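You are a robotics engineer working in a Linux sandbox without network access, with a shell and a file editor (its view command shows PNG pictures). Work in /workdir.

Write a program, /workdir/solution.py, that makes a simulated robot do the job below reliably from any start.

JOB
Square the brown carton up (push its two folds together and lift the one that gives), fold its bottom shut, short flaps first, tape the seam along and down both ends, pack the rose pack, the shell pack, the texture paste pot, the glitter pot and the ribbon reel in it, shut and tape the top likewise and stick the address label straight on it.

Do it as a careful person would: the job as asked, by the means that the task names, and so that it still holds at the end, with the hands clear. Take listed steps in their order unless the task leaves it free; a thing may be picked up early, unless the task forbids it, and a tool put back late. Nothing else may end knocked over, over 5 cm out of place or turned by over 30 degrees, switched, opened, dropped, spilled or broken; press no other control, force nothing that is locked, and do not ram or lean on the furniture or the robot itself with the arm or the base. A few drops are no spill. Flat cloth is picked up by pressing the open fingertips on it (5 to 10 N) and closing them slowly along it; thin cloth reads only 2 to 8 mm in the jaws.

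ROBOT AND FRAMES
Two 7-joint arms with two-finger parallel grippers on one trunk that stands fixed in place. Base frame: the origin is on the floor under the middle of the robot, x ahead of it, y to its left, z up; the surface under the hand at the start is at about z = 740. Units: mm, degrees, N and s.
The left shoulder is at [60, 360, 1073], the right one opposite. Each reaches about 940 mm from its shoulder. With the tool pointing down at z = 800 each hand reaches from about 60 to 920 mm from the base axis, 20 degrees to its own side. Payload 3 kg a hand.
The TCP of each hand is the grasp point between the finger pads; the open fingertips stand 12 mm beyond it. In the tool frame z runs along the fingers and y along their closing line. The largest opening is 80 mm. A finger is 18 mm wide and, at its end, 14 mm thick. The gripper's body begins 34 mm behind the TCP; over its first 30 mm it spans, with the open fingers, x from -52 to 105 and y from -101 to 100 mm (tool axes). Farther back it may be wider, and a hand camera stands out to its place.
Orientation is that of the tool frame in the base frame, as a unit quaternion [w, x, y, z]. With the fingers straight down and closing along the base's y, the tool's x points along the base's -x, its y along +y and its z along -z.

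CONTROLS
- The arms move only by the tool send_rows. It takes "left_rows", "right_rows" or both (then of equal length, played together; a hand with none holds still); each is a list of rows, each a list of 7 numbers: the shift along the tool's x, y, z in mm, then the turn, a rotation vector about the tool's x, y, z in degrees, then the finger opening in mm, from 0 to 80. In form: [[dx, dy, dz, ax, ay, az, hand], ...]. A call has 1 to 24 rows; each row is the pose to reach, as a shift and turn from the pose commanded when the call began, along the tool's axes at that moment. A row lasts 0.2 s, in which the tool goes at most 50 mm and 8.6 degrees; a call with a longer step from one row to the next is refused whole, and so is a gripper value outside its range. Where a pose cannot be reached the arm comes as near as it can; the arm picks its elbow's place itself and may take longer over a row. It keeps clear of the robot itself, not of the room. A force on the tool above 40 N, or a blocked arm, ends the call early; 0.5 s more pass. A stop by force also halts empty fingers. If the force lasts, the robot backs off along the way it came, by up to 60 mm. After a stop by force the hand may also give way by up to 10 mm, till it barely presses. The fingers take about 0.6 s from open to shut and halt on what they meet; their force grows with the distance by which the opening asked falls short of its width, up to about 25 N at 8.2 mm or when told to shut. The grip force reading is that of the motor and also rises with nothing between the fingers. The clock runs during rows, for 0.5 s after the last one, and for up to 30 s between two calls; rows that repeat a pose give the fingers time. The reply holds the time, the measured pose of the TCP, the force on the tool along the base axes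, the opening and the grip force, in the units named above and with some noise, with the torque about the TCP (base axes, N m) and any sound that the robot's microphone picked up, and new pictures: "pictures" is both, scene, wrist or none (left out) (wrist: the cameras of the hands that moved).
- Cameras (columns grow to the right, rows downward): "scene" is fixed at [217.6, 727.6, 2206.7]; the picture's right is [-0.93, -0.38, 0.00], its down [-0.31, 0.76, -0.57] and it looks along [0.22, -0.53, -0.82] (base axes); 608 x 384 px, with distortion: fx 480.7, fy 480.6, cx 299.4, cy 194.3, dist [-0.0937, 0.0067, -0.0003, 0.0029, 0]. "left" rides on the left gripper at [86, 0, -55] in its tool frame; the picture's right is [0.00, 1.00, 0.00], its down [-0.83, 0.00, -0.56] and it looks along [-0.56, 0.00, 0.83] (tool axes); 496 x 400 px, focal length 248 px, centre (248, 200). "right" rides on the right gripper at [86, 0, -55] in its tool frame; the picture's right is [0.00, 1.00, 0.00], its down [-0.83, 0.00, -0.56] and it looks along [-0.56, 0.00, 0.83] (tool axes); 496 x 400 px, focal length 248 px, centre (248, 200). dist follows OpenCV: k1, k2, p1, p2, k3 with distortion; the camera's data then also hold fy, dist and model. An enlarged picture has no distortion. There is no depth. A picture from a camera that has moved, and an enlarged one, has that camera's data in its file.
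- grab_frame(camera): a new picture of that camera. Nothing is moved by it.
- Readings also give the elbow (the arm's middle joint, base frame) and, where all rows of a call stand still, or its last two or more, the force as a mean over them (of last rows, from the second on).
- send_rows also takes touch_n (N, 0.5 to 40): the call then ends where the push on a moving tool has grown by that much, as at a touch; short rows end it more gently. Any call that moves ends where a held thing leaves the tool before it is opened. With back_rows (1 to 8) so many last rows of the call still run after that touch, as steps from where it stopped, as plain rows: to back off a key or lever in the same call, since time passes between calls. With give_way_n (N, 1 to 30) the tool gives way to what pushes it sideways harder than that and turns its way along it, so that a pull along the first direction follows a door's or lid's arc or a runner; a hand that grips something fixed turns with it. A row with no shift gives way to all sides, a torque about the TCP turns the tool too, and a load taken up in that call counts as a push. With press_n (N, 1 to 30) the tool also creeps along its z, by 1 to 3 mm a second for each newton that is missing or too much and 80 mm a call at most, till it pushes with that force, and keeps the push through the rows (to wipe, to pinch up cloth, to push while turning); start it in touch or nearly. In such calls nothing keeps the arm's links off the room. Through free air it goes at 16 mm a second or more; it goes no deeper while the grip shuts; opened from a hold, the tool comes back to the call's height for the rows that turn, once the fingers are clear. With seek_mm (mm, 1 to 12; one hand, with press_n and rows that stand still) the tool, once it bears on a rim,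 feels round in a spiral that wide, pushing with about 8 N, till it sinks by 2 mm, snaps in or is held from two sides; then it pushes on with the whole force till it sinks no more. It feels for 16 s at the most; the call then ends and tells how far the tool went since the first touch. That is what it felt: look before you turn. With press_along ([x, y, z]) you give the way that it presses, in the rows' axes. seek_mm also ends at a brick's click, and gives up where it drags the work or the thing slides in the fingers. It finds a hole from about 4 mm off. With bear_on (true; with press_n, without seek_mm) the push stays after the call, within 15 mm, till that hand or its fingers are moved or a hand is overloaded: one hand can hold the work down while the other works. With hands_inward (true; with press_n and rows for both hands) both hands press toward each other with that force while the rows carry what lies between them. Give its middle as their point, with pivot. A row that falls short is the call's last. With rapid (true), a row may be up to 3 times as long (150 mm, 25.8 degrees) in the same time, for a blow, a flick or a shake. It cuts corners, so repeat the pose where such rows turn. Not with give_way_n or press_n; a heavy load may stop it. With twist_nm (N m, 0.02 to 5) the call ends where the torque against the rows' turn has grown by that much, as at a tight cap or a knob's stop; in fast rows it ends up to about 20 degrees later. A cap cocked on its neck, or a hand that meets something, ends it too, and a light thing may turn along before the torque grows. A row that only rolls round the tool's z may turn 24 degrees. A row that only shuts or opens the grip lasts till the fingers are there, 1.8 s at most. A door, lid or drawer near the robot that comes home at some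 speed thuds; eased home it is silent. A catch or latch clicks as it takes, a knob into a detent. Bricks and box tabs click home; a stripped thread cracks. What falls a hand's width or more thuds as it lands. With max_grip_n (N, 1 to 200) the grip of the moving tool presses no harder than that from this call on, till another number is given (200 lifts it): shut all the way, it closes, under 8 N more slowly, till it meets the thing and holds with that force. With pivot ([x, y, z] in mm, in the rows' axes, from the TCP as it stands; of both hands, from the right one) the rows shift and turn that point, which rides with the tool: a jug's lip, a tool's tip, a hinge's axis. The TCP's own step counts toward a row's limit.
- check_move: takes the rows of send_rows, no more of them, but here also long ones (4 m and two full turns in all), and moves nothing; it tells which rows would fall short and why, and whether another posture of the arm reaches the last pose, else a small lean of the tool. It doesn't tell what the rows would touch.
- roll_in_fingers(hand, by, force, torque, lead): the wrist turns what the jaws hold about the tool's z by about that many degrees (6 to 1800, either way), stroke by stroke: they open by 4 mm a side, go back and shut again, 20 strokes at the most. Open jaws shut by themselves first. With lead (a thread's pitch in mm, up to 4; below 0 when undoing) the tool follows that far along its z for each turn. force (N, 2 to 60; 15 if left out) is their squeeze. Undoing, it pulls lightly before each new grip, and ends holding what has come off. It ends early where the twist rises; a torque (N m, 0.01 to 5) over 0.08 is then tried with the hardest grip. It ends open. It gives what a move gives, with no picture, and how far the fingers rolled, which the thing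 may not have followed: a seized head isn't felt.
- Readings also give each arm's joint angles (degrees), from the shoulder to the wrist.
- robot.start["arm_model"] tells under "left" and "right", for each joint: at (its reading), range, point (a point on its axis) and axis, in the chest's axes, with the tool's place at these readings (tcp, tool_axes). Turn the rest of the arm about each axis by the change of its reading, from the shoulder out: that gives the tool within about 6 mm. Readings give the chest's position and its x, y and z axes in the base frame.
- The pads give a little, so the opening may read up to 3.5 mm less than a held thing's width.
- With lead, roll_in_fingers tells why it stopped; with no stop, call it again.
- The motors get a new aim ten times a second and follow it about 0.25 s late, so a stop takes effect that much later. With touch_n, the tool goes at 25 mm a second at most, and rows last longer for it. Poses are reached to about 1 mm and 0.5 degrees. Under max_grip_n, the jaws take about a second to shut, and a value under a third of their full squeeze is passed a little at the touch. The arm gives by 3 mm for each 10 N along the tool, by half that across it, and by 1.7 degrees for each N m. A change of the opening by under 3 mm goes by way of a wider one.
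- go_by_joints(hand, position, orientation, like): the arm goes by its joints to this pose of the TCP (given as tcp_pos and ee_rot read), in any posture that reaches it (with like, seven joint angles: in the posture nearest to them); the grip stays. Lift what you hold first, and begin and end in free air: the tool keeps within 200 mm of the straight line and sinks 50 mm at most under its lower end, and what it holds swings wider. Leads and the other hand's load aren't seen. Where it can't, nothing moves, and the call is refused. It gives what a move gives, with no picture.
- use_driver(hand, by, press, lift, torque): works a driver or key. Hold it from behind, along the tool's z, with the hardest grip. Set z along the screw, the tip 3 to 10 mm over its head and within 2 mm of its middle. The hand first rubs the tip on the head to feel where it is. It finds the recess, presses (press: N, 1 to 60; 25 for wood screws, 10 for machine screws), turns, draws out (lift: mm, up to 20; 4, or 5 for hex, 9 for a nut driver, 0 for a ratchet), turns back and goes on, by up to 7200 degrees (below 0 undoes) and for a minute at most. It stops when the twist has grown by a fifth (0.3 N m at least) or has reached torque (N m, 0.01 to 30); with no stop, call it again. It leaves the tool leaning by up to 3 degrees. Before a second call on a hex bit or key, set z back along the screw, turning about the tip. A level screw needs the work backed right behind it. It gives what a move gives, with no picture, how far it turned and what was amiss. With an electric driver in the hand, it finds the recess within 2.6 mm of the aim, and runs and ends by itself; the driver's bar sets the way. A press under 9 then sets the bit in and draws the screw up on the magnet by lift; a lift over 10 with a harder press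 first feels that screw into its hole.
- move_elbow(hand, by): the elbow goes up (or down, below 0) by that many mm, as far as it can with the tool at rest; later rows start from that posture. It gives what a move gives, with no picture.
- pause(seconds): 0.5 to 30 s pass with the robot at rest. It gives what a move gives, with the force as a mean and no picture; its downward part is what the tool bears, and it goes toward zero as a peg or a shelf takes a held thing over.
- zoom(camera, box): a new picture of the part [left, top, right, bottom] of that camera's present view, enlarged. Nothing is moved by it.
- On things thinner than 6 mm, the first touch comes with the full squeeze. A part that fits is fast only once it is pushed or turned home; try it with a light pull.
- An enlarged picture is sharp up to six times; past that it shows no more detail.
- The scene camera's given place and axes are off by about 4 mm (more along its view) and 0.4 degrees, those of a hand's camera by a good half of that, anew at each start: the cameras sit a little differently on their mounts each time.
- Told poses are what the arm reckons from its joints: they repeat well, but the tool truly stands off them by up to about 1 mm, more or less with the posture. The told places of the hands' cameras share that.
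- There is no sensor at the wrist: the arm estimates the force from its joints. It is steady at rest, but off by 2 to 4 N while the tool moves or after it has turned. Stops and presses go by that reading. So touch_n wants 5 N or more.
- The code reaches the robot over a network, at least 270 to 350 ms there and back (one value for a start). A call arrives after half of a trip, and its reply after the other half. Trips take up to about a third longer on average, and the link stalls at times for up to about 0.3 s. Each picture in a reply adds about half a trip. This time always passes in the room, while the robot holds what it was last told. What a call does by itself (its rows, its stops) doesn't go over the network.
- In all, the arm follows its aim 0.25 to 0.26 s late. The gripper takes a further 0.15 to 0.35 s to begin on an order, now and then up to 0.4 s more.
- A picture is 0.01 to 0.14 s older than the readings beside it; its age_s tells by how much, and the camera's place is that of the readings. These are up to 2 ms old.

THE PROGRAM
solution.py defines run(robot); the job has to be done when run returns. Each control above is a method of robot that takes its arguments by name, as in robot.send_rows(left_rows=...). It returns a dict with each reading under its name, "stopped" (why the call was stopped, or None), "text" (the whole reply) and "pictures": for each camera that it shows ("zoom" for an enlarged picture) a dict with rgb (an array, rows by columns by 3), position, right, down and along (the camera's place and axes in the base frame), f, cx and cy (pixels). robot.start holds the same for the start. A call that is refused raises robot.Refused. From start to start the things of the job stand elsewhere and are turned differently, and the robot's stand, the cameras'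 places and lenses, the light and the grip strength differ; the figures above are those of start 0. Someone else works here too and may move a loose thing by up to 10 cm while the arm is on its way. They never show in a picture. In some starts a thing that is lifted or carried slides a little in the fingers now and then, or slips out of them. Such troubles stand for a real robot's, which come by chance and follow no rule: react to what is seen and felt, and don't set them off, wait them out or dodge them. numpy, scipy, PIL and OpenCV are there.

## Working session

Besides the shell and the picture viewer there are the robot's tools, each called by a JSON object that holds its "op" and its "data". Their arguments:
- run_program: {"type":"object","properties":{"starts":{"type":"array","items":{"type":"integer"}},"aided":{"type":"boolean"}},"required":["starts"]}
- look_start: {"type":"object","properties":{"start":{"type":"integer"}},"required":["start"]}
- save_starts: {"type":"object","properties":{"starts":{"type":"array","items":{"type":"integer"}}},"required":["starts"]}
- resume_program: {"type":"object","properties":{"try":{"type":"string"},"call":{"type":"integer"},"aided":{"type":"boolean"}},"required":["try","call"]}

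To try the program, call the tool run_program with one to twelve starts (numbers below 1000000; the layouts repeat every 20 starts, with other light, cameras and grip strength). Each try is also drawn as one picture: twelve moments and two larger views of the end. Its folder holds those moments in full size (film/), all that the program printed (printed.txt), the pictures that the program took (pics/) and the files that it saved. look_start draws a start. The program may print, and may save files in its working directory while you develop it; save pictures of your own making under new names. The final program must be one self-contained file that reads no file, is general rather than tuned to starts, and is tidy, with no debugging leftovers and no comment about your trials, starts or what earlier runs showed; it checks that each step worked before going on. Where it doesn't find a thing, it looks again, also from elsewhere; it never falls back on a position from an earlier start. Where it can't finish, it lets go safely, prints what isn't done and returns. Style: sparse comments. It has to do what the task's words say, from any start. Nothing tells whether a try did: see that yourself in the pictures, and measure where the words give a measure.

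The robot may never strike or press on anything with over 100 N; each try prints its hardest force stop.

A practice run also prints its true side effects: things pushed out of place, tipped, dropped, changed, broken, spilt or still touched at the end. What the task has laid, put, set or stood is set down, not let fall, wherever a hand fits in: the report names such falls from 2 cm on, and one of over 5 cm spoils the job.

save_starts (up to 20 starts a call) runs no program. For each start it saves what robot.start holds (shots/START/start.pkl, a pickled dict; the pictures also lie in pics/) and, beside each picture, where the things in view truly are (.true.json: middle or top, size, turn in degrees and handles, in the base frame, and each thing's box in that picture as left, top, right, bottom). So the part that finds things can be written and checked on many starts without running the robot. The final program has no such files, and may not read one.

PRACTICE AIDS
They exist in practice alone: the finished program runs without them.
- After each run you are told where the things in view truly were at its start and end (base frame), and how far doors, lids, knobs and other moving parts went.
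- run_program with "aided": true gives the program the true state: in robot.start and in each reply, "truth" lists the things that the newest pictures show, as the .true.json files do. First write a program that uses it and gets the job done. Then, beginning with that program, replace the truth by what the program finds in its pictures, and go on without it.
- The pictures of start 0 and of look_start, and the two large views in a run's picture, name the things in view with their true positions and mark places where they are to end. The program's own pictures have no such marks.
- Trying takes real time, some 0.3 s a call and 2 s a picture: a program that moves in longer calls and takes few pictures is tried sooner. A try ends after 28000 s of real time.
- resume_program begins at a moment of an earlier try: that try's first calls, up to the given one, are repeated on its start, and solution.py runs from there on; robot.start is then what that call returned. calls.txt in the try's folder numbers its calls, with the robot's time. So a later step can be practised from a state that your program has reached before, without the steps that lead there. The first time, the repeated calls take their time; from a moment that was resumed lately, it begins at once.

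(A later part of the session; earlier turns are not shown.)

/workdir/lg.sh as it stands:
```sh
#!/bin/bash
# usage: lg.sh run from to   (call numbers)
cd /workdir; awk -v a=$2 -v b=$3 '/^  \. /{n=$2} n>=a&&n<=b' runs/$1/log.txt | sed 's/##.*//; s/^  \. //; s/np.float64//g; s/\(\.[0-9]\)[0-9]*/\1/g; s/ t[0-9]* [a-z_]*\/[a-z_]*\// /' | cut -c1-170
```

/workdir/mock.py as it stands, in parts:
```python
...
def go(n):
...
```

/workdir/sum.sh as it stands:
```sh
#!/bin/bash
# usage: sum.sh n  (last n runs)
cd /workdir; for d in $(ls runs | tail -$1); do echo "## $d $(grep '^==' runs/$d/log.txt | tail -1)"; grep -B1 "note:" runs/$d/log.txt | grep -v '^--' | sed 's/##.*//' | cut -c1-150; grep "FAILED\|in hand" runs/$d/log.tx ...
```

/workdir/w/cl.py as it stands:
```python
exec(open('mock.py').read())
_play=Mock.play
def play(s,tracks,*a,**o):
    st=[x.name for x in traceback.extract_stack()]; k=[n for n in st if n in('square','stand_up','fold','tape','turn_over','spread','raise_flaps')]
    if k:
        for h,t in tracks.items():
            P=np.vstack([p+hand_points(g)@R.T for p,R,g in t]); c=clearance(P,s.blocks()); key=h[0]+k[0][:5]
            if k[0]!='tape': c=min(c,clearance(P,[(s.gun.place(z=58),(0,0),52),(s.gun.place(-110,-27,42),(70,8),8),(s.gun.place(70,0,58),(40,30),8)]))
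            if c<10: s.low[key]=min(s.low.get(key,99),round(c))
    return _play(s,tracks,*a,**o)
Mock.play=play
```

{"op": "resume_program", "data": {"try": "068_start204", "call": 237, "aided": true}}

```text
start 204: the program ran to its end; ended at 835 s after 96 calls; force stops 0; side effects: ck carton back top is still touched; ck carton front top is still touched; picture: runs/073_start204/film.png
truly, at the start (base frame, mm): brown carton middle [600.0, -112.0, 742.0], turned -103.0 degrees; rose pack middle [568.0, 290.0, 761.0], turned -93.0 degrees; brown carton inside top [556.0, -101.0, 813.0], turned -103.0 degrees; shell pack middle [561.0, 170.0, 759.0], turned -93.0 degrees; texture paste pot middle [659.0, 305.0, 766.0], turned -93.0 degrees; glitter pot middle [654.0, 225.0, 765.0], turned -93.0 degrees; ribbon reel middle [650.0, 145.0, 759.0], turned -93.0 degrees; address label middle [785.0, 159.0, 815.0], turned -81.0 degrees; brown carton back wall middle [567.0, -248.0, 751.0], turned to 178.0 degrees (shut 90.0, open 0.0); brown carton back top flap middle [651.0, -268.0, 751.0], turned to 0.0 degrees (shut 90.0, open 0.0); brown carton back bottom flap middle [483.0, -228.0, 751.0], turned to 0.0 degrees (shut 90.0, open 0.0); brown carton front top flap middle [684.0, -132.0, 742.0], turned to 0.0 degrees (shut 90.0, open 0.0); brown carton left wall middle [607.0, -82.0, 748.0], turned to 2.0 degrees (shut 90.0, open 0.0); brown carton left top flap middle [687.0, -101.0, 748.0], turned to 0.0 degrees (shut 90.0, open 0.0); brown carton front bottom flap middle [516.0, -92.0, 742.0], turned to 0.0 degrees (shut 90.0, open 0.0); brown carton left bottom flap middle [527.0, -63.0, 748.0], turned to 0.0 degrees (shut 90.0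, open 0.0)
truly, at the end (base frame, mm): brown carton middle [573.0, -262.0, 792.0], turned -168.0 degrees; rose pack middle [509.0, -207.0, 762.0], turned -167.0 degrees; shell pack middle [604.0, -188.0, 760.0], turned 9.0 degrees; texture paste pot middle [609.0, -184.0, 793.0], turned 10.0 degrees; glitter pot middle [482.0, -214.0, 796.0], turned -78.0 degrees; ribbon reel middle [556.0, -194.0, 789.0], turned 168.0 degrees; address label middle [785.0, 159.0, 815.0], turned -81.0 degrees; brown carton right top flap middle [489.0, -206.0, 839.0], turned to 90.0 degrees (shut 90.0, open 0.0); brown carton right wall middle [455.0, -215.0, 792.0], turned to 87.5 degrees (shut 90.0, open 0.0); brown carton back top flap middle [544.0, -158.0, 843.0], turned to 90.3 degrees (shut 90.0, open 0.0); brown carton front top flap middle [565.0, -227.0, 843.0], turned to 90.3 degrees (shut 90.0, open 0.0); brown carton right bottom flap middle [489.0, -206.0, 745.0], turned to 89.7 degrees (shut 90.0, open 0.0); brown carton back wall middle [536.0, -123.0, 792.0], turned to 92.5 degrees (shut 90.0, open 0.0); brown carton left top flap middle [619.0, -180.0, 839.0], turned to 90.0 degrees (shut 90.0, open 0.0); brown carton back bottom flap middle [544.0, -158.0, 742.0], turned to 90.0 degrees (shut 90.0, open 0.0); brown carton front bottom flap middle [565.0, -227.0, 742.0], turned to 90.0 degrees (shut 90.0, open 0.0)
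truly, parts that move: brown carton back wall turns from 90 (shut) to 0 (open) degrees: 178 at the start, 92.4 to 178 on the way, 92.5 at the end; brown carton back top flap turns from 90 (shut) to 0 (open) degrees: 0 at the start, -63.9 to 90.3 on the way, 90.3 at the end; brown carton back bottom flap turns from 90 (shut) to 0 (open) degrees: 0 at the start, 0 to 90 on the way, 90 at the end; brown carton front top flap turns from 90 (shut) to 0 (open) degrees: 0 at the start, -63.8 to 90.3 on the way, 90.3 at the end; brown carton left wall turns from 90 (shut) to 0 (open) degrees: 2 at the start, 2 to 87.6 on the way, 87.5 at the end; brown carton left top flap turns from 90 (shut) to 0 (open) degrees: 0 at the start, -0.6 to 110.4 on the way, 90 at the end; brown carton front bottom flap turns from 90 (shut) to 0 (open) degrees: 0 at the start, 0 to 90.1 on the way, 90 at the end; brown carton left bottom flap turns from 90 (shut) to 0 (open) degrees: 0 at the start, 0 to 89.7 on the way, 89.7 at the end
```

```bash
cd /workdir && ./lg.sh 073_start204 0 40 | grep -v "ready:\|rise:\|^  p" | cut -c1-90 | head -14; ./sum.sh 1; sed -i 's/p+hand_points(g)@R.T/hand_points(p,R,g)/' w/cl.py; python3 - <<'E'
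exec(open('w/cl.py').read())
for n in (1,2,8,10,14,15,17,18): go(n)
E
```

```text
12 t621 pack/take:1176 | l [701 140 827] F[3 3 1] w59.9 
13 t625 pack/take:1177 | l [737 149 767] F[-2 -1 0] w59.9 
14 t628 pack/take:1178 | l [736 150 767] F[-2 -1 -1] w35.1 
15 t630 pack/take:1181 | l [702 140 998] F[-1 1 -2] w35.1 
16 t634 pack/stow:1188 | l [505 -203 1005] F[0 -1 -3] w35.1 
17 t636 pack/stow:1189 | l [504 -204 861] F[-2 -1 -1] w35.1 
18 t640 pack/stow:1190 | l [505 -205 824] F[1 -2 4] w35.1 
19 t643 pack/stow:1193 | l [505 -205 825] F[1 0 1] w44.0 
20 t645 pack/stow:1194 | l [506 -202 1002] F[0 1 -2] w44.0 
    moved glitter pot [750. 154. 758.] -> [486. -212. 796.] -79.0 87 [770.0, 822.0]
     w254 true [559. -192. 792.] az -169 up -1.0 th 88 rb=90 kt=-50 ft=-50 ERR [2.2 1.1] -
== glitter t=651.7
27 t661 pack/take:1173 | l [680 128 859] F[0 0 3] w79.9 
29 feel:1153 | l [644 149 792] F[0 0 4] w0.0 
## 073_start204 == fold2 t=833.9
1 [ 550. -192.] {} 3
2 [ 550. -208.] {} 2
8 [ 550. -248.] {'lsquar': 8, 'lturn_': 6} 5
10 [ 550. -272.] {'lsquar': -11, 'lstand': 7} 1
14 [ 550. -200.] {} 3
15 [ 540. -320.] {} 2
17 [ 550. -216.] {'lsquar': -1, 'lturn_': 3} 3
18 [ 611. -272.] {'lturn_': 5} 1
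```

```bash
cd /workdir && ls && wc -l src/* && cat mk.sh sum.sh lg.sh st.sh && cat w/full.py && ls runs | tail -5
```

```text
__pycache__
ed.py
end.sh
last.sh
lay.py
lg.sh
mk.sh
mock.py
mont.py
off.py
offv.py
packmock.py
pics
pv.sh
runs
shots
solution.py
src
src_old
st.sh
start0
sum.sh
sv
tails.py
tools.py
v.sh
w
  171 src/core.py
  122 src/dbg.py
  709 src/job.py
   61 src/kin.py
   11 src/main.py
  349 src/see.py
   69 src/spy.py
 1492 total
#!/bin/bash
# usage: mk.sh parts... ; reads the tail from stdin
cd /workdir; ( for p in "$@"; do cat src/$p.py; echo; done; cat ) > solution.py; python3 -m py_compile solution.py
#!/bin/bash
# usage: sum.sh n  (last n runs)
cd /workdir; for d in $(ls runs | tail -$1); do echo "## $d $(grep '^==' runs/$d/log.txt | tail -1)"; grep -B1 "note:" runs/$d/log.txt | grep -v '^--' | sed 's/##.*//' | cut -c1-150; grep "FAILED\|in hand" runs/$d/log.txt | sed 's/np.float64//g; s/\(\.[0-9]\)[0-9]*/\1/g' | cut -c1-200; done
#!/bin/bash
# usage: lg.sh run from to   (call numbers)
cd /workdir; awk -v a=$2 -v b=$3 '/^  \. /{n=$2} n>=a&&n<=b' runs/$1/log.txt | sed 's/##.*//; s/^  \. //; s/np.float64//g; s/\(\.[0-9]\)[0-9]*/\1/g; s/ t[0-9]* [a-z_]*\/[a-z_]*\// /' | cut -c1-170
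#!/bin/bash
# usage: st.sh run mark ; prints STATE=... and tells the call number
python3 - $1 $2 <<'P'
import sys,re
d='runs/'+sys.argv[1]; print('STATE=%r'%open(d+'/st_%s.pkl'%sys.argv[2],'rb').read())
t=float(re.search(r'== %s t=([\d.]+)'%sys.argv[2],open(d+'/log.txt').read()).group(1))
print('call',[l.split()[0] for l in open(d+'/calls.txt') if l[0].isdigit() and float(l.split()[1])<=t+.35][-1],file=sys.stderr)
P
def run(robot):
    A=Spy(robot)
    if steps(A): A.clear_hands()
069_start205
070_start208
071_start208
072_start204
073_start204
```

```bash
cd /workdir && cat src/core.py src/kin.py src/main.py
```

```text
"""Squares, folds, tapes, packs, seals and labels a carton with two arms."""
import re
from contextlib import suppress

import cv2
import numpy as np
from scipy.ndimage import gaussian_filter1d
from scipy.spatial.transform import Rotation as Rot
from scipy.stats import siegelslopes

X, Y, Z = np.eye(3)
HANDS = ('left', 'right')
GIVE = 0.55  # mm a newton by which a pressing hand stays short of its aim


def vec(*a):
    return np.array(a, float)


def unit(v):
    v = np.asarray(v, float)
    return v / np.linalg.norm(v)


def turn(axis, deg):
    return Rot.from_rotvec(unit(axis) * np.radians(deg)).as_matrix()


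def rotvec(R):
    return np.degrees(Rot.from_matrix(R).as_rotvec())


def tool(z, x):
    """Tool axes with the fingers along z and the camera's side toward x."""
    z = unit(z)
    x = unit(np.asarray(x, float) - z * np.dot(x, z))
    return np.column_stack([x, np.cross(z, x), z])


def quat(R):
    q = Rot.from_matrix(R).as_quat()
    return [float(q[3]), float(q[0]), float(q[1]), float(q[2])]


DOWN = tool(-Z, -X)


class Stuck(Exception):
    """A step cannot be finished."""


class Short(Stuck):
    """An arm has not quite reached its pose."""


class Missed(Stuck):
    """A thing was not where it had been seen."""


class Slipped(Stuck):
    """A held thing has left the fingers."""


class Arms:
    """Moves of the two hands, given in the base frame."""

    def __init__(self, robot):
        self.robot = robot
        self.last = robot.start
        self.aim = {h: self.pose(h) for h in HANDS}
        self.chain = {h: Chain(robot.start, h) for h in HANDS}
        self.grip = {h: 80.0 if self.width(h) > 78 else self.width(h) for h in HANDS}
        self.taken_at = {}

    def pose(self, h):
        w, x, y, z = self.last[h + '_ee_rot']
        return np.array(self.last[h + '_tcp_pos'], float), Rot.from_quat([x, y, z, w]).as_matrix()

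    def pos(self, h):
        return self.pose(h)[0]

    def force(self, h):
        return np.array(self.last.get(h + '_mean force', self.last[h + '_force']), float)

    def width(self, h):
        return float(self.last[h + '_grip_width'])

    def joints(self, h):
        return np.array(self.last[h + '_joint angles'], float)

    def heard(self, sound):
        return bool(re.search('heard.*' + sound, self.last['text']))

    def check_hold(self):
        if self.taken_at and 'left the tool' in (self.last['stopped'] or ''):
            self.taken_at.clear()
            raise Slipped('a thing slipped out of the fingers')

    def play(self, tracks, jolts=0, **opts):
        """Plays one (position, axes, opening) a row, going on after so many force stops. Tells whether a touch ended it."""
        for a in range(0, len(next(iter(tracks.values()))), 24):
            rows = {}
            for h, track in tracks.items():
                p0, R0 = self.aim[h]
                rows[h + '_rows'] = [[*map(float, R0.T @ (p - p0)), *map(float, rotvec(R0.T @ R)), float(g)]
                                     for p, R, g in track[a:a + 24]]
            self.last = self.robot.send_rows(**rows, **opts)
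            why, short = self.last['stopped'] or '', 'out of reach' in self.last['text']
            for h, track in tracks.items():
                p, R, self.grip[h] = track[a:a + 24][-1]
                self.aim[h] = self.pose(h) if why or short else (p, R)
            self.check_hold()
            if 'as was asked' in why:
                return True
            if 'left the tool' in why or 'limit' in why and jolts > 0:
                done = a + int(re.search(r'row (\d+)', why).group(1)) - 1
                return self.play(self.rows({h: track[done:] for h, track in tracks.items()}, 25, 20), jolts - 1, **opts)
            if why or short:
                raise Stuck(why) if why else Short('a pose is out of reach')
        return False

    def rows(self, ways, speed, spin):
        now = {h: (*self.aim[h], self.grip[h]) for h in ways}
        tracks = {h: [] for h in ways}
        for k in range(len(next(iter(ways.values())))):
            nxt = {}
            for h, way in ways.items():
                w = tuple(way[k]) + (None,) * (3 - len(way[k]))
                nxt[h] = tuple(a if b is None else np.asarray(b, float) for a, b in zip(now[h], w))
            n = 1
            for h in ways:
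                n = max(n, int(np.ceil(np.linalg.norm(nxt[h][0] - now[h][0]) / (0.2 * speed) - 1e-6)),
                        int(np.ceil(np.linalg.norm(rotvec(now[h][1].T @ nxt[h][1])) / (0.2 * spin) - 1e-6)))
            for h in ways:
                (p0, R0, _), (p1, R1, g) = now[h], nxt[h]
                r = Rot.from_matrix(R0.T @ R1).as_rotvec()
                tracks[h] += [(p0 + (p1 - p0) * i / n, R0 @ Rot.from_rotvec(r * i / n).as_matrix(), float(g))
                              for i in range(1, n + 1)]
            now = nxt
        return tracks

    def path(self, ways, speed=200.0, spin=40.0, hold=0, **opts):
        """ways: hand -> waypoints (position, axes, opening; None keeps it), passed at the same moments."""
        tracks = {h: track + track[-1:] * hold for h, track in self.rows(ways, speed, spin).items()}
        return self.play(tracks, 2 if speed <= 60 else 0, **opts)

    def move(self, h, p=None, R=None, grip=None, **opts):
        return self.path({h: [(p, R, grip)]}, **opts)

    def bear(self, h, newtons):
        """Presses straight down, and keeps that push while the other hand works."""
        p, R = self.aim[h]
        self.move(h, hold=7, press_n=newtons, press_along=[*map(float, -R[2])], bear_on=True)
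        self.aim[h] = vec(p[0], p[1], self.pos(h)[2] - GIVE * newtons), R

    def jump(self, h, p, R, like):
        self.last = self.robot.go_by_joints(hand=h, position=[*map(float, p)], orientation=quat(R), like=[*map(float, like)])
        self.aim[h] = self.pose(h)
        self.check_hold()
        if self.last['stopped']:
            raise Stuck(self.last['stopped'])

    def ready(self, h, poses):
        """Goes to the first of these poses, in free air, in a posture that serves for all of them."""
        q, best = self.chain[h].follow(poses)
        _, spare = self.chain[h].follow([self.pose(h)] + list(poses), self.joints(h)[None])
        if spare < max(min(best - 2, 10), 0):
            with suppress(self.robot.Refused):
                return self.jump(h, *poses[0][:2], q)
        self.move(h, *poses[0][:2], speed=240, hold=2)
        self.aim[h] = self.pose(h)


class Chain:
    """Kinematics of one arm in the base frame, for many postures at once."""

    def __init__(self, start, hand):
        m = start['arm_model'][hand]
        C, c = np.array(start['chest axes'], float).T, np.array(start['chest position'], float)
        self.at = np.array(m['at'], float)
        self.lo, self.hi = np.array(m['range'], float).T
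        self.points = np.array(m['point'], float) @ C.T + c
        self.axes = np.array([unit(C @ np.array(a)) for a in m['axis']])
        self.skews = np.array([np.cross(np.eye(3), a) for a in self.axes])
        self.tcp = C @ np.array(m['tcp'], float) + c
        self.R = Rot.from_matrix(C @ np.array(m['tool_axes'], float).T).as_matrix()
        self.seeds = np.array([[15 - s, 25, s, 115, w, 55, r]
                               for s in (-50, 0, 50) for w in (-80, 0, 80) for r in (-150, -45, 60)], float)

    def forward(self, q):
        a = np.radians(q - self.at)[:, :, None, None]
        turns = np.eye(3) + np.sin(a) * self.skews + (1 - np.cos(a)) * (self.skews @ self.skews)
        R, t = np.tile(np.eye(3), (len(q), 1, 1)), 0.0
        points, axes = np.zeros((2, len(q), 7, 3))
        for i in range(7):
            points[:, i], axes[:, i] = R @ self.points[i] + t, R @ self.axes[i]
            R = R @ turns[:, i]
            t = points[:, i] - R @ self.points[i]
        return R @ self.tcp + t, R @ self.R, points, axes

    def inverse(self, p, R, q, rounds):
        """The postures reached from q, and how many degrees each has to spare (below 0: not reached)."""
        mid, half = (self.lo + self.hi) / 2, (self.hi - self.lo) / 2
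        for k in range(rounds + 1):
            p1, R1, points, axes = self.forward(q)
            err = np.c_[(p - p1) / 300, Rot.from_matrix(R @ R1.transpose(0, 2, 1)).as_rotvec()]
            size = np.linalg.norm(err, axis=1)
            if k == rounds:
                break
            Jt = np.concatenate([np.cross(axes, p1[:, None] - points) / 300, axes], axis=2)
            J = Jt.transpose(0, 2, 1)
            Ji = Jt @ np.linalg.inv(J @ Jt + 2e-3 * np.eye(6))
            dq = Ji @ (err * np.minimum(1, 0.6 / (size[:, None] + 1e-9)))[..., None]
            if k < rounds - 3:
                strain = ((q - mid) / half) ** 5 + q * vec(0, 0, 0.002, 0, 0, 0, 0)
                dq -= 0.4 * (np.eye(7) - Ji @ J) @ strain[..., None]
            q = np.clip(q + np.degrees(np.clip(dq[..., 0], -0.6, 0.6)), self.lo, self.hi)
        spare = np.minimum(np.minimum(q - self.lo, self.hi - q).min(axis=1), (q[:, 3] - 28) / 2)
        return q, np.where(size < 0.006, spare, -1 - 100 * size)

    def follow(self, poses, seeds=None):
        """The best first posture for passing through poses, and the least it has to spare on the way."""
        first, spare = self.inverse(*poses[0][:2], self.seeds if seeds is None else seeds, 25)
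        q = first
        for (p0, R0, *_), (p1, R1, *_) in zip(poses, poses[1:]):
            r = Rot.from_matrix(R0.T @ R1).as_rotvec()
            n = int(max(np.linalg.norm(p1 - p0) / 80, np.linalg.norm(r) / 0.3)) + 1
            for i in range(1, n + 1):
                q, s = self.inverse(p0 + (p1 - p0) * i / n, R0 @ Rot.from_rotvec(r * i / n).as_matrix(), q, 7)
                spare = np.minimum(spare, s)
        k = np.argmax(np.minimum(spare, 25) - 0.05 * np.abs(first[:, 2]))
        return first[k], spare[k]

def run(robot):
    packer = Packer(robot)
    steps = packer.steps()
    for k, (_, step, *args) in enumerate(steps):
        try:
            step(*args)
        except (Stuck, robot.Refused) as why:
            print('Stopped: %s. Not done: %s.' % (why, ', '.join(name for name, *_ in steps[k:])))
            break
    packer.clear_hands()
```

```bash
cd /workdir && sed -n 1,380p src/job.py
```

```text
FLAP, CARD = 71.0, 3.5
HALF_LONG, HALF_WIDE = 101.75, 71.75
LONG_HINGE, SHORT_HINGE = 50.7, 46.7
ON_FLAPS, ON_BOTTOM = LONG_HINGE + FLAP, LONG_HINGE + CARD / 2
FLAT = field(-172, 172, -121, 121)
TABLE_TOP = Place((0, 0), 0, TABLE), (2000, 2000), 0
GUN_HIGH = vec(560, -420, 1100), turn(Z, 10) @ DOWN
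SIDE = {'left': 1, 'right': -1}
OTHER = {'left': 'right', 'right': 'left'}
LABEL, LABEL_HEIGHT = 'address label', 75
GENTLE, FIRM = 19, 200

# Where the fingertips go along the carton, the hand's lean there, the thing's slant, and the grip's depth and offset.
BERTHS = {'rose pack': (-56, 10, 32, 8, 30), 'shell pack': (52, 7, 42, 8, 27), 'texture paste pot': (55, 10, 0, 12, 0),
          'glitter pot': (-56, 10, 0, 12, 0), 'ribbon reel': (-4, -7, 0, 10, 0)}


def touch(point, side, tilt, opening=0):
    """The fingertips' lowest edge at point, the camera toward side and the hand leaning that way."""
    t = np.radians(tilt)
    R = tool(-Z * np.cos(t) - side * np.sin(t), side)
    return point - R @ vec(9 * np.sign(tilt), 0, 12), R, opening


def nip(sheet, a, z, pitch, opening=None):
    """The fingertips above and below a level sheet, pointing along it and down by pitch."""
    R = tool(sheet.a * cos(pitch) - Z * sin(pitch), sheet.b)
    return sheet.at(a, 0, z) - 12 * R[:, 2], R, opening


def clamp(h, axle, deg, half):
    """The open fingertips against a side of the carton, half its width from axle, and turned by deg about it."""
    inward = -SIDE[h] * axle.b
    R = turn(axle.b, deg) @ tool(inward * cos(27) - Z * sin(27), Z)
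    return axle.mid - inward * half - R @ vec(9, 0, 12), R, 50


def sin(deg):
    return np.sin(np.radians(deg))


def cos(deg):
    return np.cos(np.radians(deg))


def hand_points(p, R, opening):
    """Points on the outside of a hand in that pose."""
    blocks = (((-9, 9), opening / 2 + 14, (12,)), ((-11, 11), opening / 2 + 26, (-7,)), ((-52,), 22, (-44, -79)),
              ((73, 105), 25, (-41,)), ((-45, 0, 45), 35, (-110, -160, -220)), *(((-19, 19), y, (-34, -105)) for y in range(21, 102, 20)))
    wrist_knob = [(x, y, -142) for x in (-20, 20) for y in (-60, -80, -100)]
    return p + np.array([(x, s * y, z) for xs, y, zs in blocks for x in xs for z in zs for s in (-1, 1)] + wrist_knob) @ R.T


def clearance(points, blocks):
    """The least distance of the points from upright blocks (top face, half sides, rounding)."""
    least = np.inf
    for top, half, rounding in blocks:
        d = points - top.mid
        out = np.abs(d @ np.c_[top.a, top.b]) - half
        aside = np.linalg.norm(np.maximum(out, 0), axis=1) + np.minimum(out.max(axis=1), 0) - rounding
        least = min(least, np.maximum(aside, d[:, 2]).min())
    return least


class Packer(Arms):
    def __init__(self, robot):
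        super().__init__(robot)
        self.lens = {h: np.zeros(3) for h in HANDS}
        self.wood = {h: None for h in HANDS}
        self.things, self.packed, self.gun_home = {}, [], None

    def picture(self, h):
        return self.robot.grab_frame(camera=h)['pictures'][h]

    def shot(self, h):
        return Shot(self.picture(h), self.width(h), self.lens[h], self.wood[h])

    def rise(self, h, z):
        p = self.pos(h)
        if p[2] < z - 5:
            with suppress(Short):
                self.move(h, vec(p[0], p[1], z))

    def park(self, h):
        p = vec(410, 360 if h == 'left' else -520, 1120)
        if np.linalg.norm(self.pos(h) - p) > 20:
            self.rise(h, 1060)
            self.ready(h, [(p, DOWN)])

    def peer(self, h, eye):
        """A shot straight down from eye, or aslant from nearer by where the arm is too short."""
        for lean, back in ((24, 0), (14, 55), (4, 115), (-6, 185)):
            R = turn(Y, lean) @ DOWN
            p = eye - back * X - R @ LENS
            if self.chain[h].follow([(p, R)])[1] > 8:
                break
        self.rise(h, min(p[2], 1060))
        self.grip[h] = 80
        self.ready(h, [(p, R)])
        if self.width(h) < 78:
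            self.move(h, grip=80)
        return self.shot(h)

    def search(self, what, find, y):
        for x, aside in ((580, 0), (470, -90), (680, -90), (680, 70), (470, 70)):
            found = find(self.peer('right', vec(x, y + aside, 1220)))
            if found:
                return found
        raise Stuck('the %s is not to be seen' % what)

    def survey(self):
        pics = {h: [self.robot.start['pictures'][h]] for h in HANDS}
        self.path({'left': [(vec(420, 130, 1230), DOWN, 80)], 'right': [(vec(290, -330, 1230), DOWN, 80)]})
        pics['right'].append(self.picture('right'))
        self.move('right', vec(420, -400, 1230))
        shots = []
        for h in HANDS:
            pics[h].append(self.picture(h))
            offset = lens_offset(pics[h])
            self.lens[h] = self.lens[h] if offset is None else offset
            shots.append(Shot(pics[h][-1], 80, self.lens[h]))
            self.wood[h] = shots[-1].wood
        self.box = find_flat(shots[1]) or self.search('flat carton', find_flat, -280)
        self.gun = find_gun(shots[1]) or self.search('tape gun', find_gun, -540)
        self.bench = Bench(shots, find_front(Shot(pics['right'][1], 80, self.lens['right'])), self.box)
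        self.note_things(shots[0])
        self.station = self.choose_station()

    def choose_station(self):
        spots = self.bench.spots(112, 540)
        room = self.bench.clear(spots, 13, field(-105, 140, -75, 75) + field(-101, 101, -175, 175))
        hand = np.vstack([hand_points(*clamp('left', Place((x, 0), deg, TABLE + z), tip, 88))
                          for x, deg, z, tip in ((0, 0, 118, 50), (-24, 0, 103, -58), (0, 12, 76, 32))])
        blocks = self.blocks()
        room = np.minimum(room, [2.5 * clearance(hand + vec(*spot, 0), blocks) for spot in spots])
        mid = spots[np.argmax(np.minimum(room, 25) - 0.1 * np.linalg.norm((spots - (552, -190)) * (1.5, 1), axis=1))]
        return Place(mid, np.interp(mid[0], (550, 620), (13, 9)), TABLE)

    def see_flat(self):
        self.park('left')
        for dx, height, within in ((0, 400, 130), (-80, 480, 300), (60, 480, 300)):
            flat = find_flat(self.peer('right', self.box.at(z=height) + dx * X), self.box.mid, within)
            if flat:
                self.box = flat
                return flat
        raise Stuck('the flat carton is not to be seen')

    def see_box(self, sides, ends=None, size=(206, 152, 14), h='right'):
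        """Finds the carton from above; sides and ends are the heights of its outline."""
        for height, within in ((240, 110), (240, 110), (330, 200), (240, 110), (240, 110)):
            self.view = self.peer(h, self.box.at(z=sides + height))
            box = find_box(self.view, self.box, within, size, sides, ends or (sides, sides))
            if box:
                moved, self.box = np.linalg.norm(box.mid - self.box.mid), box
                if moved < 35:
                    return box
        raise Stuck('the carton does not look as it should')

    def choose_bed(self):
        """Where both hands fit beside the flat carton's folds, with its bottom flaps toward the robot."""
        need = FLAT + field(-292, -172, -24, 24) + field(-250, -172, -105, 105) + field(172, 245, -20, 20)
        spots, best = self.bench.spots(82, 450), (-np.inf,)
        for deg in range(-100, -79, 5):
            worth = (np.minimum(self.bench.clear(spots, deg, need), 28) - 0.4 * abs(deg + 90)
                     - 0.06 * np.linalg.norm(spots - (530, -290), axis=1))
            best = max(best, (worth.max(), deg, np.argmax(worth)))
        return Place(spots[best[2]], best[1], TABLE)

    def slide_flat(self):
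        goal, spots = self.choose_bed(), self.bench.spots(82, 450)
        for _ in range(7):
            flat = self.see_flat()
            by = wrap(goal.deg - flat.deg)
            if abs(by) < 4 and np.linalg.norm(goal.mid - flat.mid) < 12:
                return
            by, parts = np.clip(by + 3 * np.sign(by), -110, 110), np.linspace(0.2, 1, 5)
            room = np.min([self.bench.clear(mids, deg, FLAT) for t in parts for mids, deg in (
                (flat.mid[:2] + (spots - flat.mid[:2]) * t, flat.deg + 0.1 * by * t), (spots, flat.deg + by * (0.1 + 0.8 * t)),
                (spots + (goal.mid[:2] - spots) * t, flat.deg + by * (0.9 + 0.1 * t)))], axis=0)
            via = spots[np.argmax(np.minimum(room, 25) - 0.03 * np.linalg.norm(spots - (flat.mid + goal.mid)[:2] / 2, axis=1))]

            def on(mid, part, z):
                return touch(Place(mid, flat.deg + by * part, TABLE).at(15, 0, z), heading(180 + by * (part - 0.5)), 0, 80)

            self.ready('right', [on(flat.mid, 0, 90), on(flat.mid, 0, 8), on(via, 0.5, 8), on(goal.mid, 1, 8)])
            self.move('right', *on(flat.mid, 0, 20))
            self.move('right', *on(flat.mid, 0, -2), touch_n=7)
            z = self.pos('right')[2] - TABLE - 12 - 2
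            self.path({'right': [on(flat.mid, 0, z), on(via, 0.1, z), on(via, 0.9, z), on(goal.mid, 1, z)]}, speed=80, spin=25)
            self.move('right', *on(goal.mid, 1, 60))
        raise Stuck('the flat carton does not slide into place')

    def square(self):
        flat = self.box

        def stop(tilt, z, back=0):
            return touch(flat.at(-177 - back - 18 * cos(tilt), 0, z), -flat.a, tilt, 24)

        R = tool(-Z * cos(12) - flat.a * sin(12), -flat.b)
        outer = np.sign(R[:, 1] @ flat.a)

        def hook(tip, opening=70):
            return tip - R @ vec(0, outer * opening / 2, 12), R, opening

        def swing(deg):
            return 140 * (flat.a * cos(deg) + Z * sin(deg))

        self.ready('right', [hook(flat.at(182, 0, 110)), hook(flat.at(182, 0, 6)), hook(flat.at(-70, 0, 110))])
        self.ready('left', [stop(8, 110), stop(8, 0), stop(26, 0)])
        self.path({'left': [stop(8, 60), stop(8, 10)], 'right': [hook(flat.at(182, 0, 60)), hook(flat.at(182, 0, 7.5))]}, speed=100)
        self.move('left', *stop(8, -6), touch_n=7, speed=12)
        floor = self.pos('left')[2] - stop(8, 0)[0][2] + 0.3
        self.move('left', *stop(8, floor))
        if not self.move('right', *hook(flat.at(145, 0, 7.5)), touch_n=7, speed=15):
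            raise Stuck('the fingers missed the folds')
        crease = self.pos('right') + R @ vec(0, outer * 35, 12) - swing(0)
        self.move('right', *hook(crease + swing(0) - 16 * flat.a), speed=20, hold=2)
        crease += flat.a * (self.force('right') @ flat.a / 1.3 - 16)
        for deg, newtons in ((0, 26), (4, 27), (12, 24), (25, 15), (45, 7), (62, 5), (77, 4)):
            self.path({'right': [hook(crease + swing(deg) - newtons / 1.3 * flat.a, np.interp(deg, (12, 62), (70, 40)))],
                       'left': [stop(np.interp(deg, (45, 72), (8, 26)), floor + 2 * (deg > 45))]}, speed=30, hold=1)
        self.move('right', self.aim['right'][0] - swing(77) / 7, touch_n=12, speed=12)
        hub = self.pos('right') - swing(77)
        self.move('right', hub + swing(78) * 0.96, hold=1)
        self.path({'left': [stop(26, 80, 5), stop(26, 140, 110)]}, speed=120)
        self.path({'right': [(hub + swing(deg) * np.interp(deg, (100, 134), (0.96, 0.975)),) for deg in range(88, 138, 7)]},
                  speed=35, hold=8)
        self.path({'right': [(hub + swing(deg) + Z * 2,) for deg in (130, 120, 110, 100, 90)] + [(hub + swing(80) + Z * 60,)]}, speed=60)
        self.park('left')
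        self.box = Place(flat.at(-72), flat.deg, TABLE)
        self.see_box(147, size=(202, 243, 4))

    def tip_over(self, start, end, half, first, lift):
        """Clamps the carton between both hands at start and sets it down at end, a quarter turn away from the robot."""
        def pose(h, t, z, deg, gap):
            return clamp(h, Place(start.mid + (end.mid - start.mid) * t, start.deg + (end.deg - start.deg) * t, z), deg, half + gap)

        def both(*ways, **opts):
            return self.path({h: [pose(h, *w) for w in ways] for h in HANDS}, **opts)

        def course(h, deg):
            ways = [(0, 1070, 0, 70), (0, low, deg, 15), *[(t, TABLE + lift, deg + 90 * t, 0) for t in (0, 1)], (1, down, deg + 90, 15)]
            return [pose(h, *w) for w in ways]

        def ease(deg):
            room = min(clearance(hand_points(*w), self.blocks() + [TABLE_TOP]) for w in course('left', deg))
            return min(self.chain['left'].follow(course('left', deg))[1], 10) + 0.3 * min(room, 10)

        low, down = start.mid[2], end.mid[2]
        first = max((first + d for d in (0, -3, 3, -6, 6, -10, -15)), key=ease)
        last = first + 90
        for h in HANDS[::-1]:
            self.ready(h, course(h, first))
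        both((0, low + 50, first, 35), (0, low, first, 15), speed=150)
        both((0, low, first, -3.5), speed=25, hold=2)
        both(*[(t, TABLE + lift, first + 90 * t, -3.5) for t in np.linspace(0, 1, 7)], (1, down + 10, last, -3.5), speed=100, spin=25)
        both((1, down, last, -3.5), speed=25, hold=1)
        both((1, down, last, 15), (1, down + 60, last / 2, 45), (1, 1060, 0, 70), speed=150)
        self.park('left')

    def stand_up(self):
        box = self.box
        self.box = Place((max(box.mid[0], self.bench.front + 95), box.mid[1]), box.deg, TABLE)
        self.tip_over(box.place(-4, -20, 98.5, 90), self.box.place(0, 25, ON_FLAPS + 20, 90), 103.5, -30, 190)
        self.carry(2 * ON_FLAPS)

    def carry(self, height):
        """Takes the open carton to the station by a long flap."""
        goal = self.station
        for _ in range(4):
            box = self.see_box(height, (height - 4,) * 2)
            by = wrap(goal.deg - box.deg - 25, 180) + 25
            if abs(by) < 5 and np.linalg.norm(box.mid - goal.mid) < 14:
                self.box = Place(box.mid, goal.deg - by, TABLE)
                self.box.skew = box.skew
                return

            def pinch(t, z, opening=None):
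                now = Place(box.mid + (goal.mid - box.mid) * t, goal.deg - by * (1 - t), TABLE)
                return now.at(0, -HALF_WIDE, height - 15 + z), tool(-Z, -now.a), opening

            self.ready('right', [pinch(0, 70), pinch(0, 0), pinch(0.5, 0), pinch(1, 0)])
            self.move('right', *pinch(0, 0, 60), speed=100)
            self.move('right', grip=0, hold=2)
            if self.width('right') > 1:
                self.path({'right': [pinch(t, 30) for t in np.linspace(0, 1, 5)] + [pinch(1, 0)]}, speed=100)
            self.move('right', grip=40, hold=2)
            self.box = goal
        raise Stuck('the carton does not stay in its place')

    def fold(self, level):
        """Folds the upper flaps of the carton, whose middle is at level, and leaves the left hand pressing them shut."""
        rim = level + ON_FLAPS
        for end in (1, -1):
            box = self.box
            hinge = heading(box.deg + 90 + box.skew)
            inward = -end * np.cross(hinge, Z)

            def edge(deg, z):
                return touch(box.at(end * HALF_LONG, 0, level + SHORT_HINGE + FLAP * cos(deg) + 1.75 * sin(deg) + z)
                             - 35 * hinge + inward * (FLAP * sin(deg) - 5), -hinge, 0)

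            self.grip['right'] = 0
            self.ready('right', [edge(0, 45), edge(90, 0)])
            self.move('right', *edge(0, 8), hold=2)
            self.move('right', *edge(0, -4.5), speed=25, hold=1)
            self.path({'right': [edge(deg, z) for deg, z in ((8, -4.5), (16, -4), (30, -2), (45, -1.5), (60, -1), (75, -1), (90, -1), (108, -1))]}, speed=50, hold=1)
            self.path({'right': [edge(80, 3), edge(60, 3), edge(45, 3), edge(45, 70)]}, speed=150)
            self.see_box(rim, (rim - 4 if end > 0 else level + SHORT_HINGE, level + SHORT_HINGE))
        box = self.box

        def pin(z):
            return touch(box.at(0, 34, level + SHORT_HINGE + 1.75 + z), box.b, 15, 80)

        def push(h, deg, gap=0):
            return self.outside(h, level, deg, gap)

        self.ready('right', [(push('right', 0, 60)[0] + 130 * Z, push('right', 0)[1]), push('right', 0), push('right', 90)])
        self.move('right', *push('right', 0, 50))
        self.ready('left', [pin(115), pin(0), push('left', 0, 30), push('left', 85), self.press(level, -72, 0, 0, 40)])
        self.move('left', *pin(50))
        self.move('left', *pin(-10), speed=60, hold=1)
        self.path({'right': [push('right', deg) for deg in range(-24, 90, 12)]}, speed=50, hold=1)
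        self.path({'left': [pin(90), (pin(90)[0] + 110 * box.b, push('left', 0)[1], 0), push('left', 0, 50), push('left', -22)]})
        self.path({'left': [push('left', deg) for deg in range(-11, 90, 11)]}, speed=50, hold=1)
        self.path({'left': [push('left', 60, 3), push('left', 40, 5), self.press(level, -30, 40, 75, 70, 80), self.press(level, -72, 12, 65, 40, 80)]}, speed=120)
        self.path({'left': [self.press(level, -72, 6, 30, 40, 80), self.press(level, -72, 0, 0, 40)]}, speed=50)
        self.bear('left', 18)
        self.move('right', *push('right', 80, 120))
        self.see_box(level + ON_BOTTOM, size=(201, 145, 2))

    def press(self, level, a, b, z, bearing, opening=60):
        """The left hand on the shut flaps, leaning toward the robot (bearing 0) or the left (90)."""
        return touch(self.box.at(a, b, level + ON_BOTTOM + z), heading(self.box.deg + 180 - bearing), 40, opening)

    def put_back(self, h):
        if h in self.taken_at:
            p, R = self.taken_at[h]
            self.rise(h, 1040)
            self.ready(h, [(vec(p[0], p[1], 1060), R), (p, R)])
            self.move(h, p + 25 * Z, speed=150)
            self.move(h, p - 5 * Z, touch_n=7, speed=15)
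            del self.taken_at[h]
            self.move(h, grip=min(self.width(h) + 25, 80), hold=2)
            self.move(h, p + 250 * Z)

    def take_gun(self):
        """Takes the gun by its handle with a finger against the roll, which keeps it from turning in the grip."""
        def handle(a, z, opening=None):
            return self.gun.at(a, -27, 29 + z), tool(-Z, -self.gun.a), opening

        for _ in range(6):
            self.rise('right', 1060)
            self.grip['right'] = 80
            self.ready('right', [handle(-73, 270), handle(-73, 0)])
            self.move('right', *handle(-73, 150))
            self.gun = find_gun(self.shot('right')) or self.search('tape gun', find_gun, -540)
            if np.linalg.norm(self.pos('right') - handle(-73, 150)[0]) > 20:
                continue
            self.move('right', *handle(-73, 55, 56))
            if self.move('right', *handle(-73, 0), touch_n=12):
                continue
            self.move('right', *handle(-68, 0, 24.5), speed=20, hold=3)
            self.move('right', *handle(-55, 0), speed=15, hold=1)
            self.move('right', grip=0, hold=2, max_grip_n=FIRM)
            if 18 < self.width('right') < 26:
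                self.gun_home = self.taken_at['right'] = self.gun_home or handle(-61, 0)[:2]
                self.path({'right': [handle(-55, z) for z in (3, 9, 18, 30, 48, 300)]}, speed=120)
                return
            self.move('right', grip=56, hold=2)
        raise Stuck('the tape gun could not be taken up')

    def tape(self, level):
        for again in range(3):
            if again:
                self.ready('left', [self.press(level, *w) for w in ((-72, 0, 120, 40), (-72, 0, 0, 40), (0, 58, 0, 90))])
                self.path({'left': [self.press(level, -72, 0, z, 40) for z in (20, 0)]}, speed=80)
                self.bear('left', 18)
            self.use_gun(level)
```

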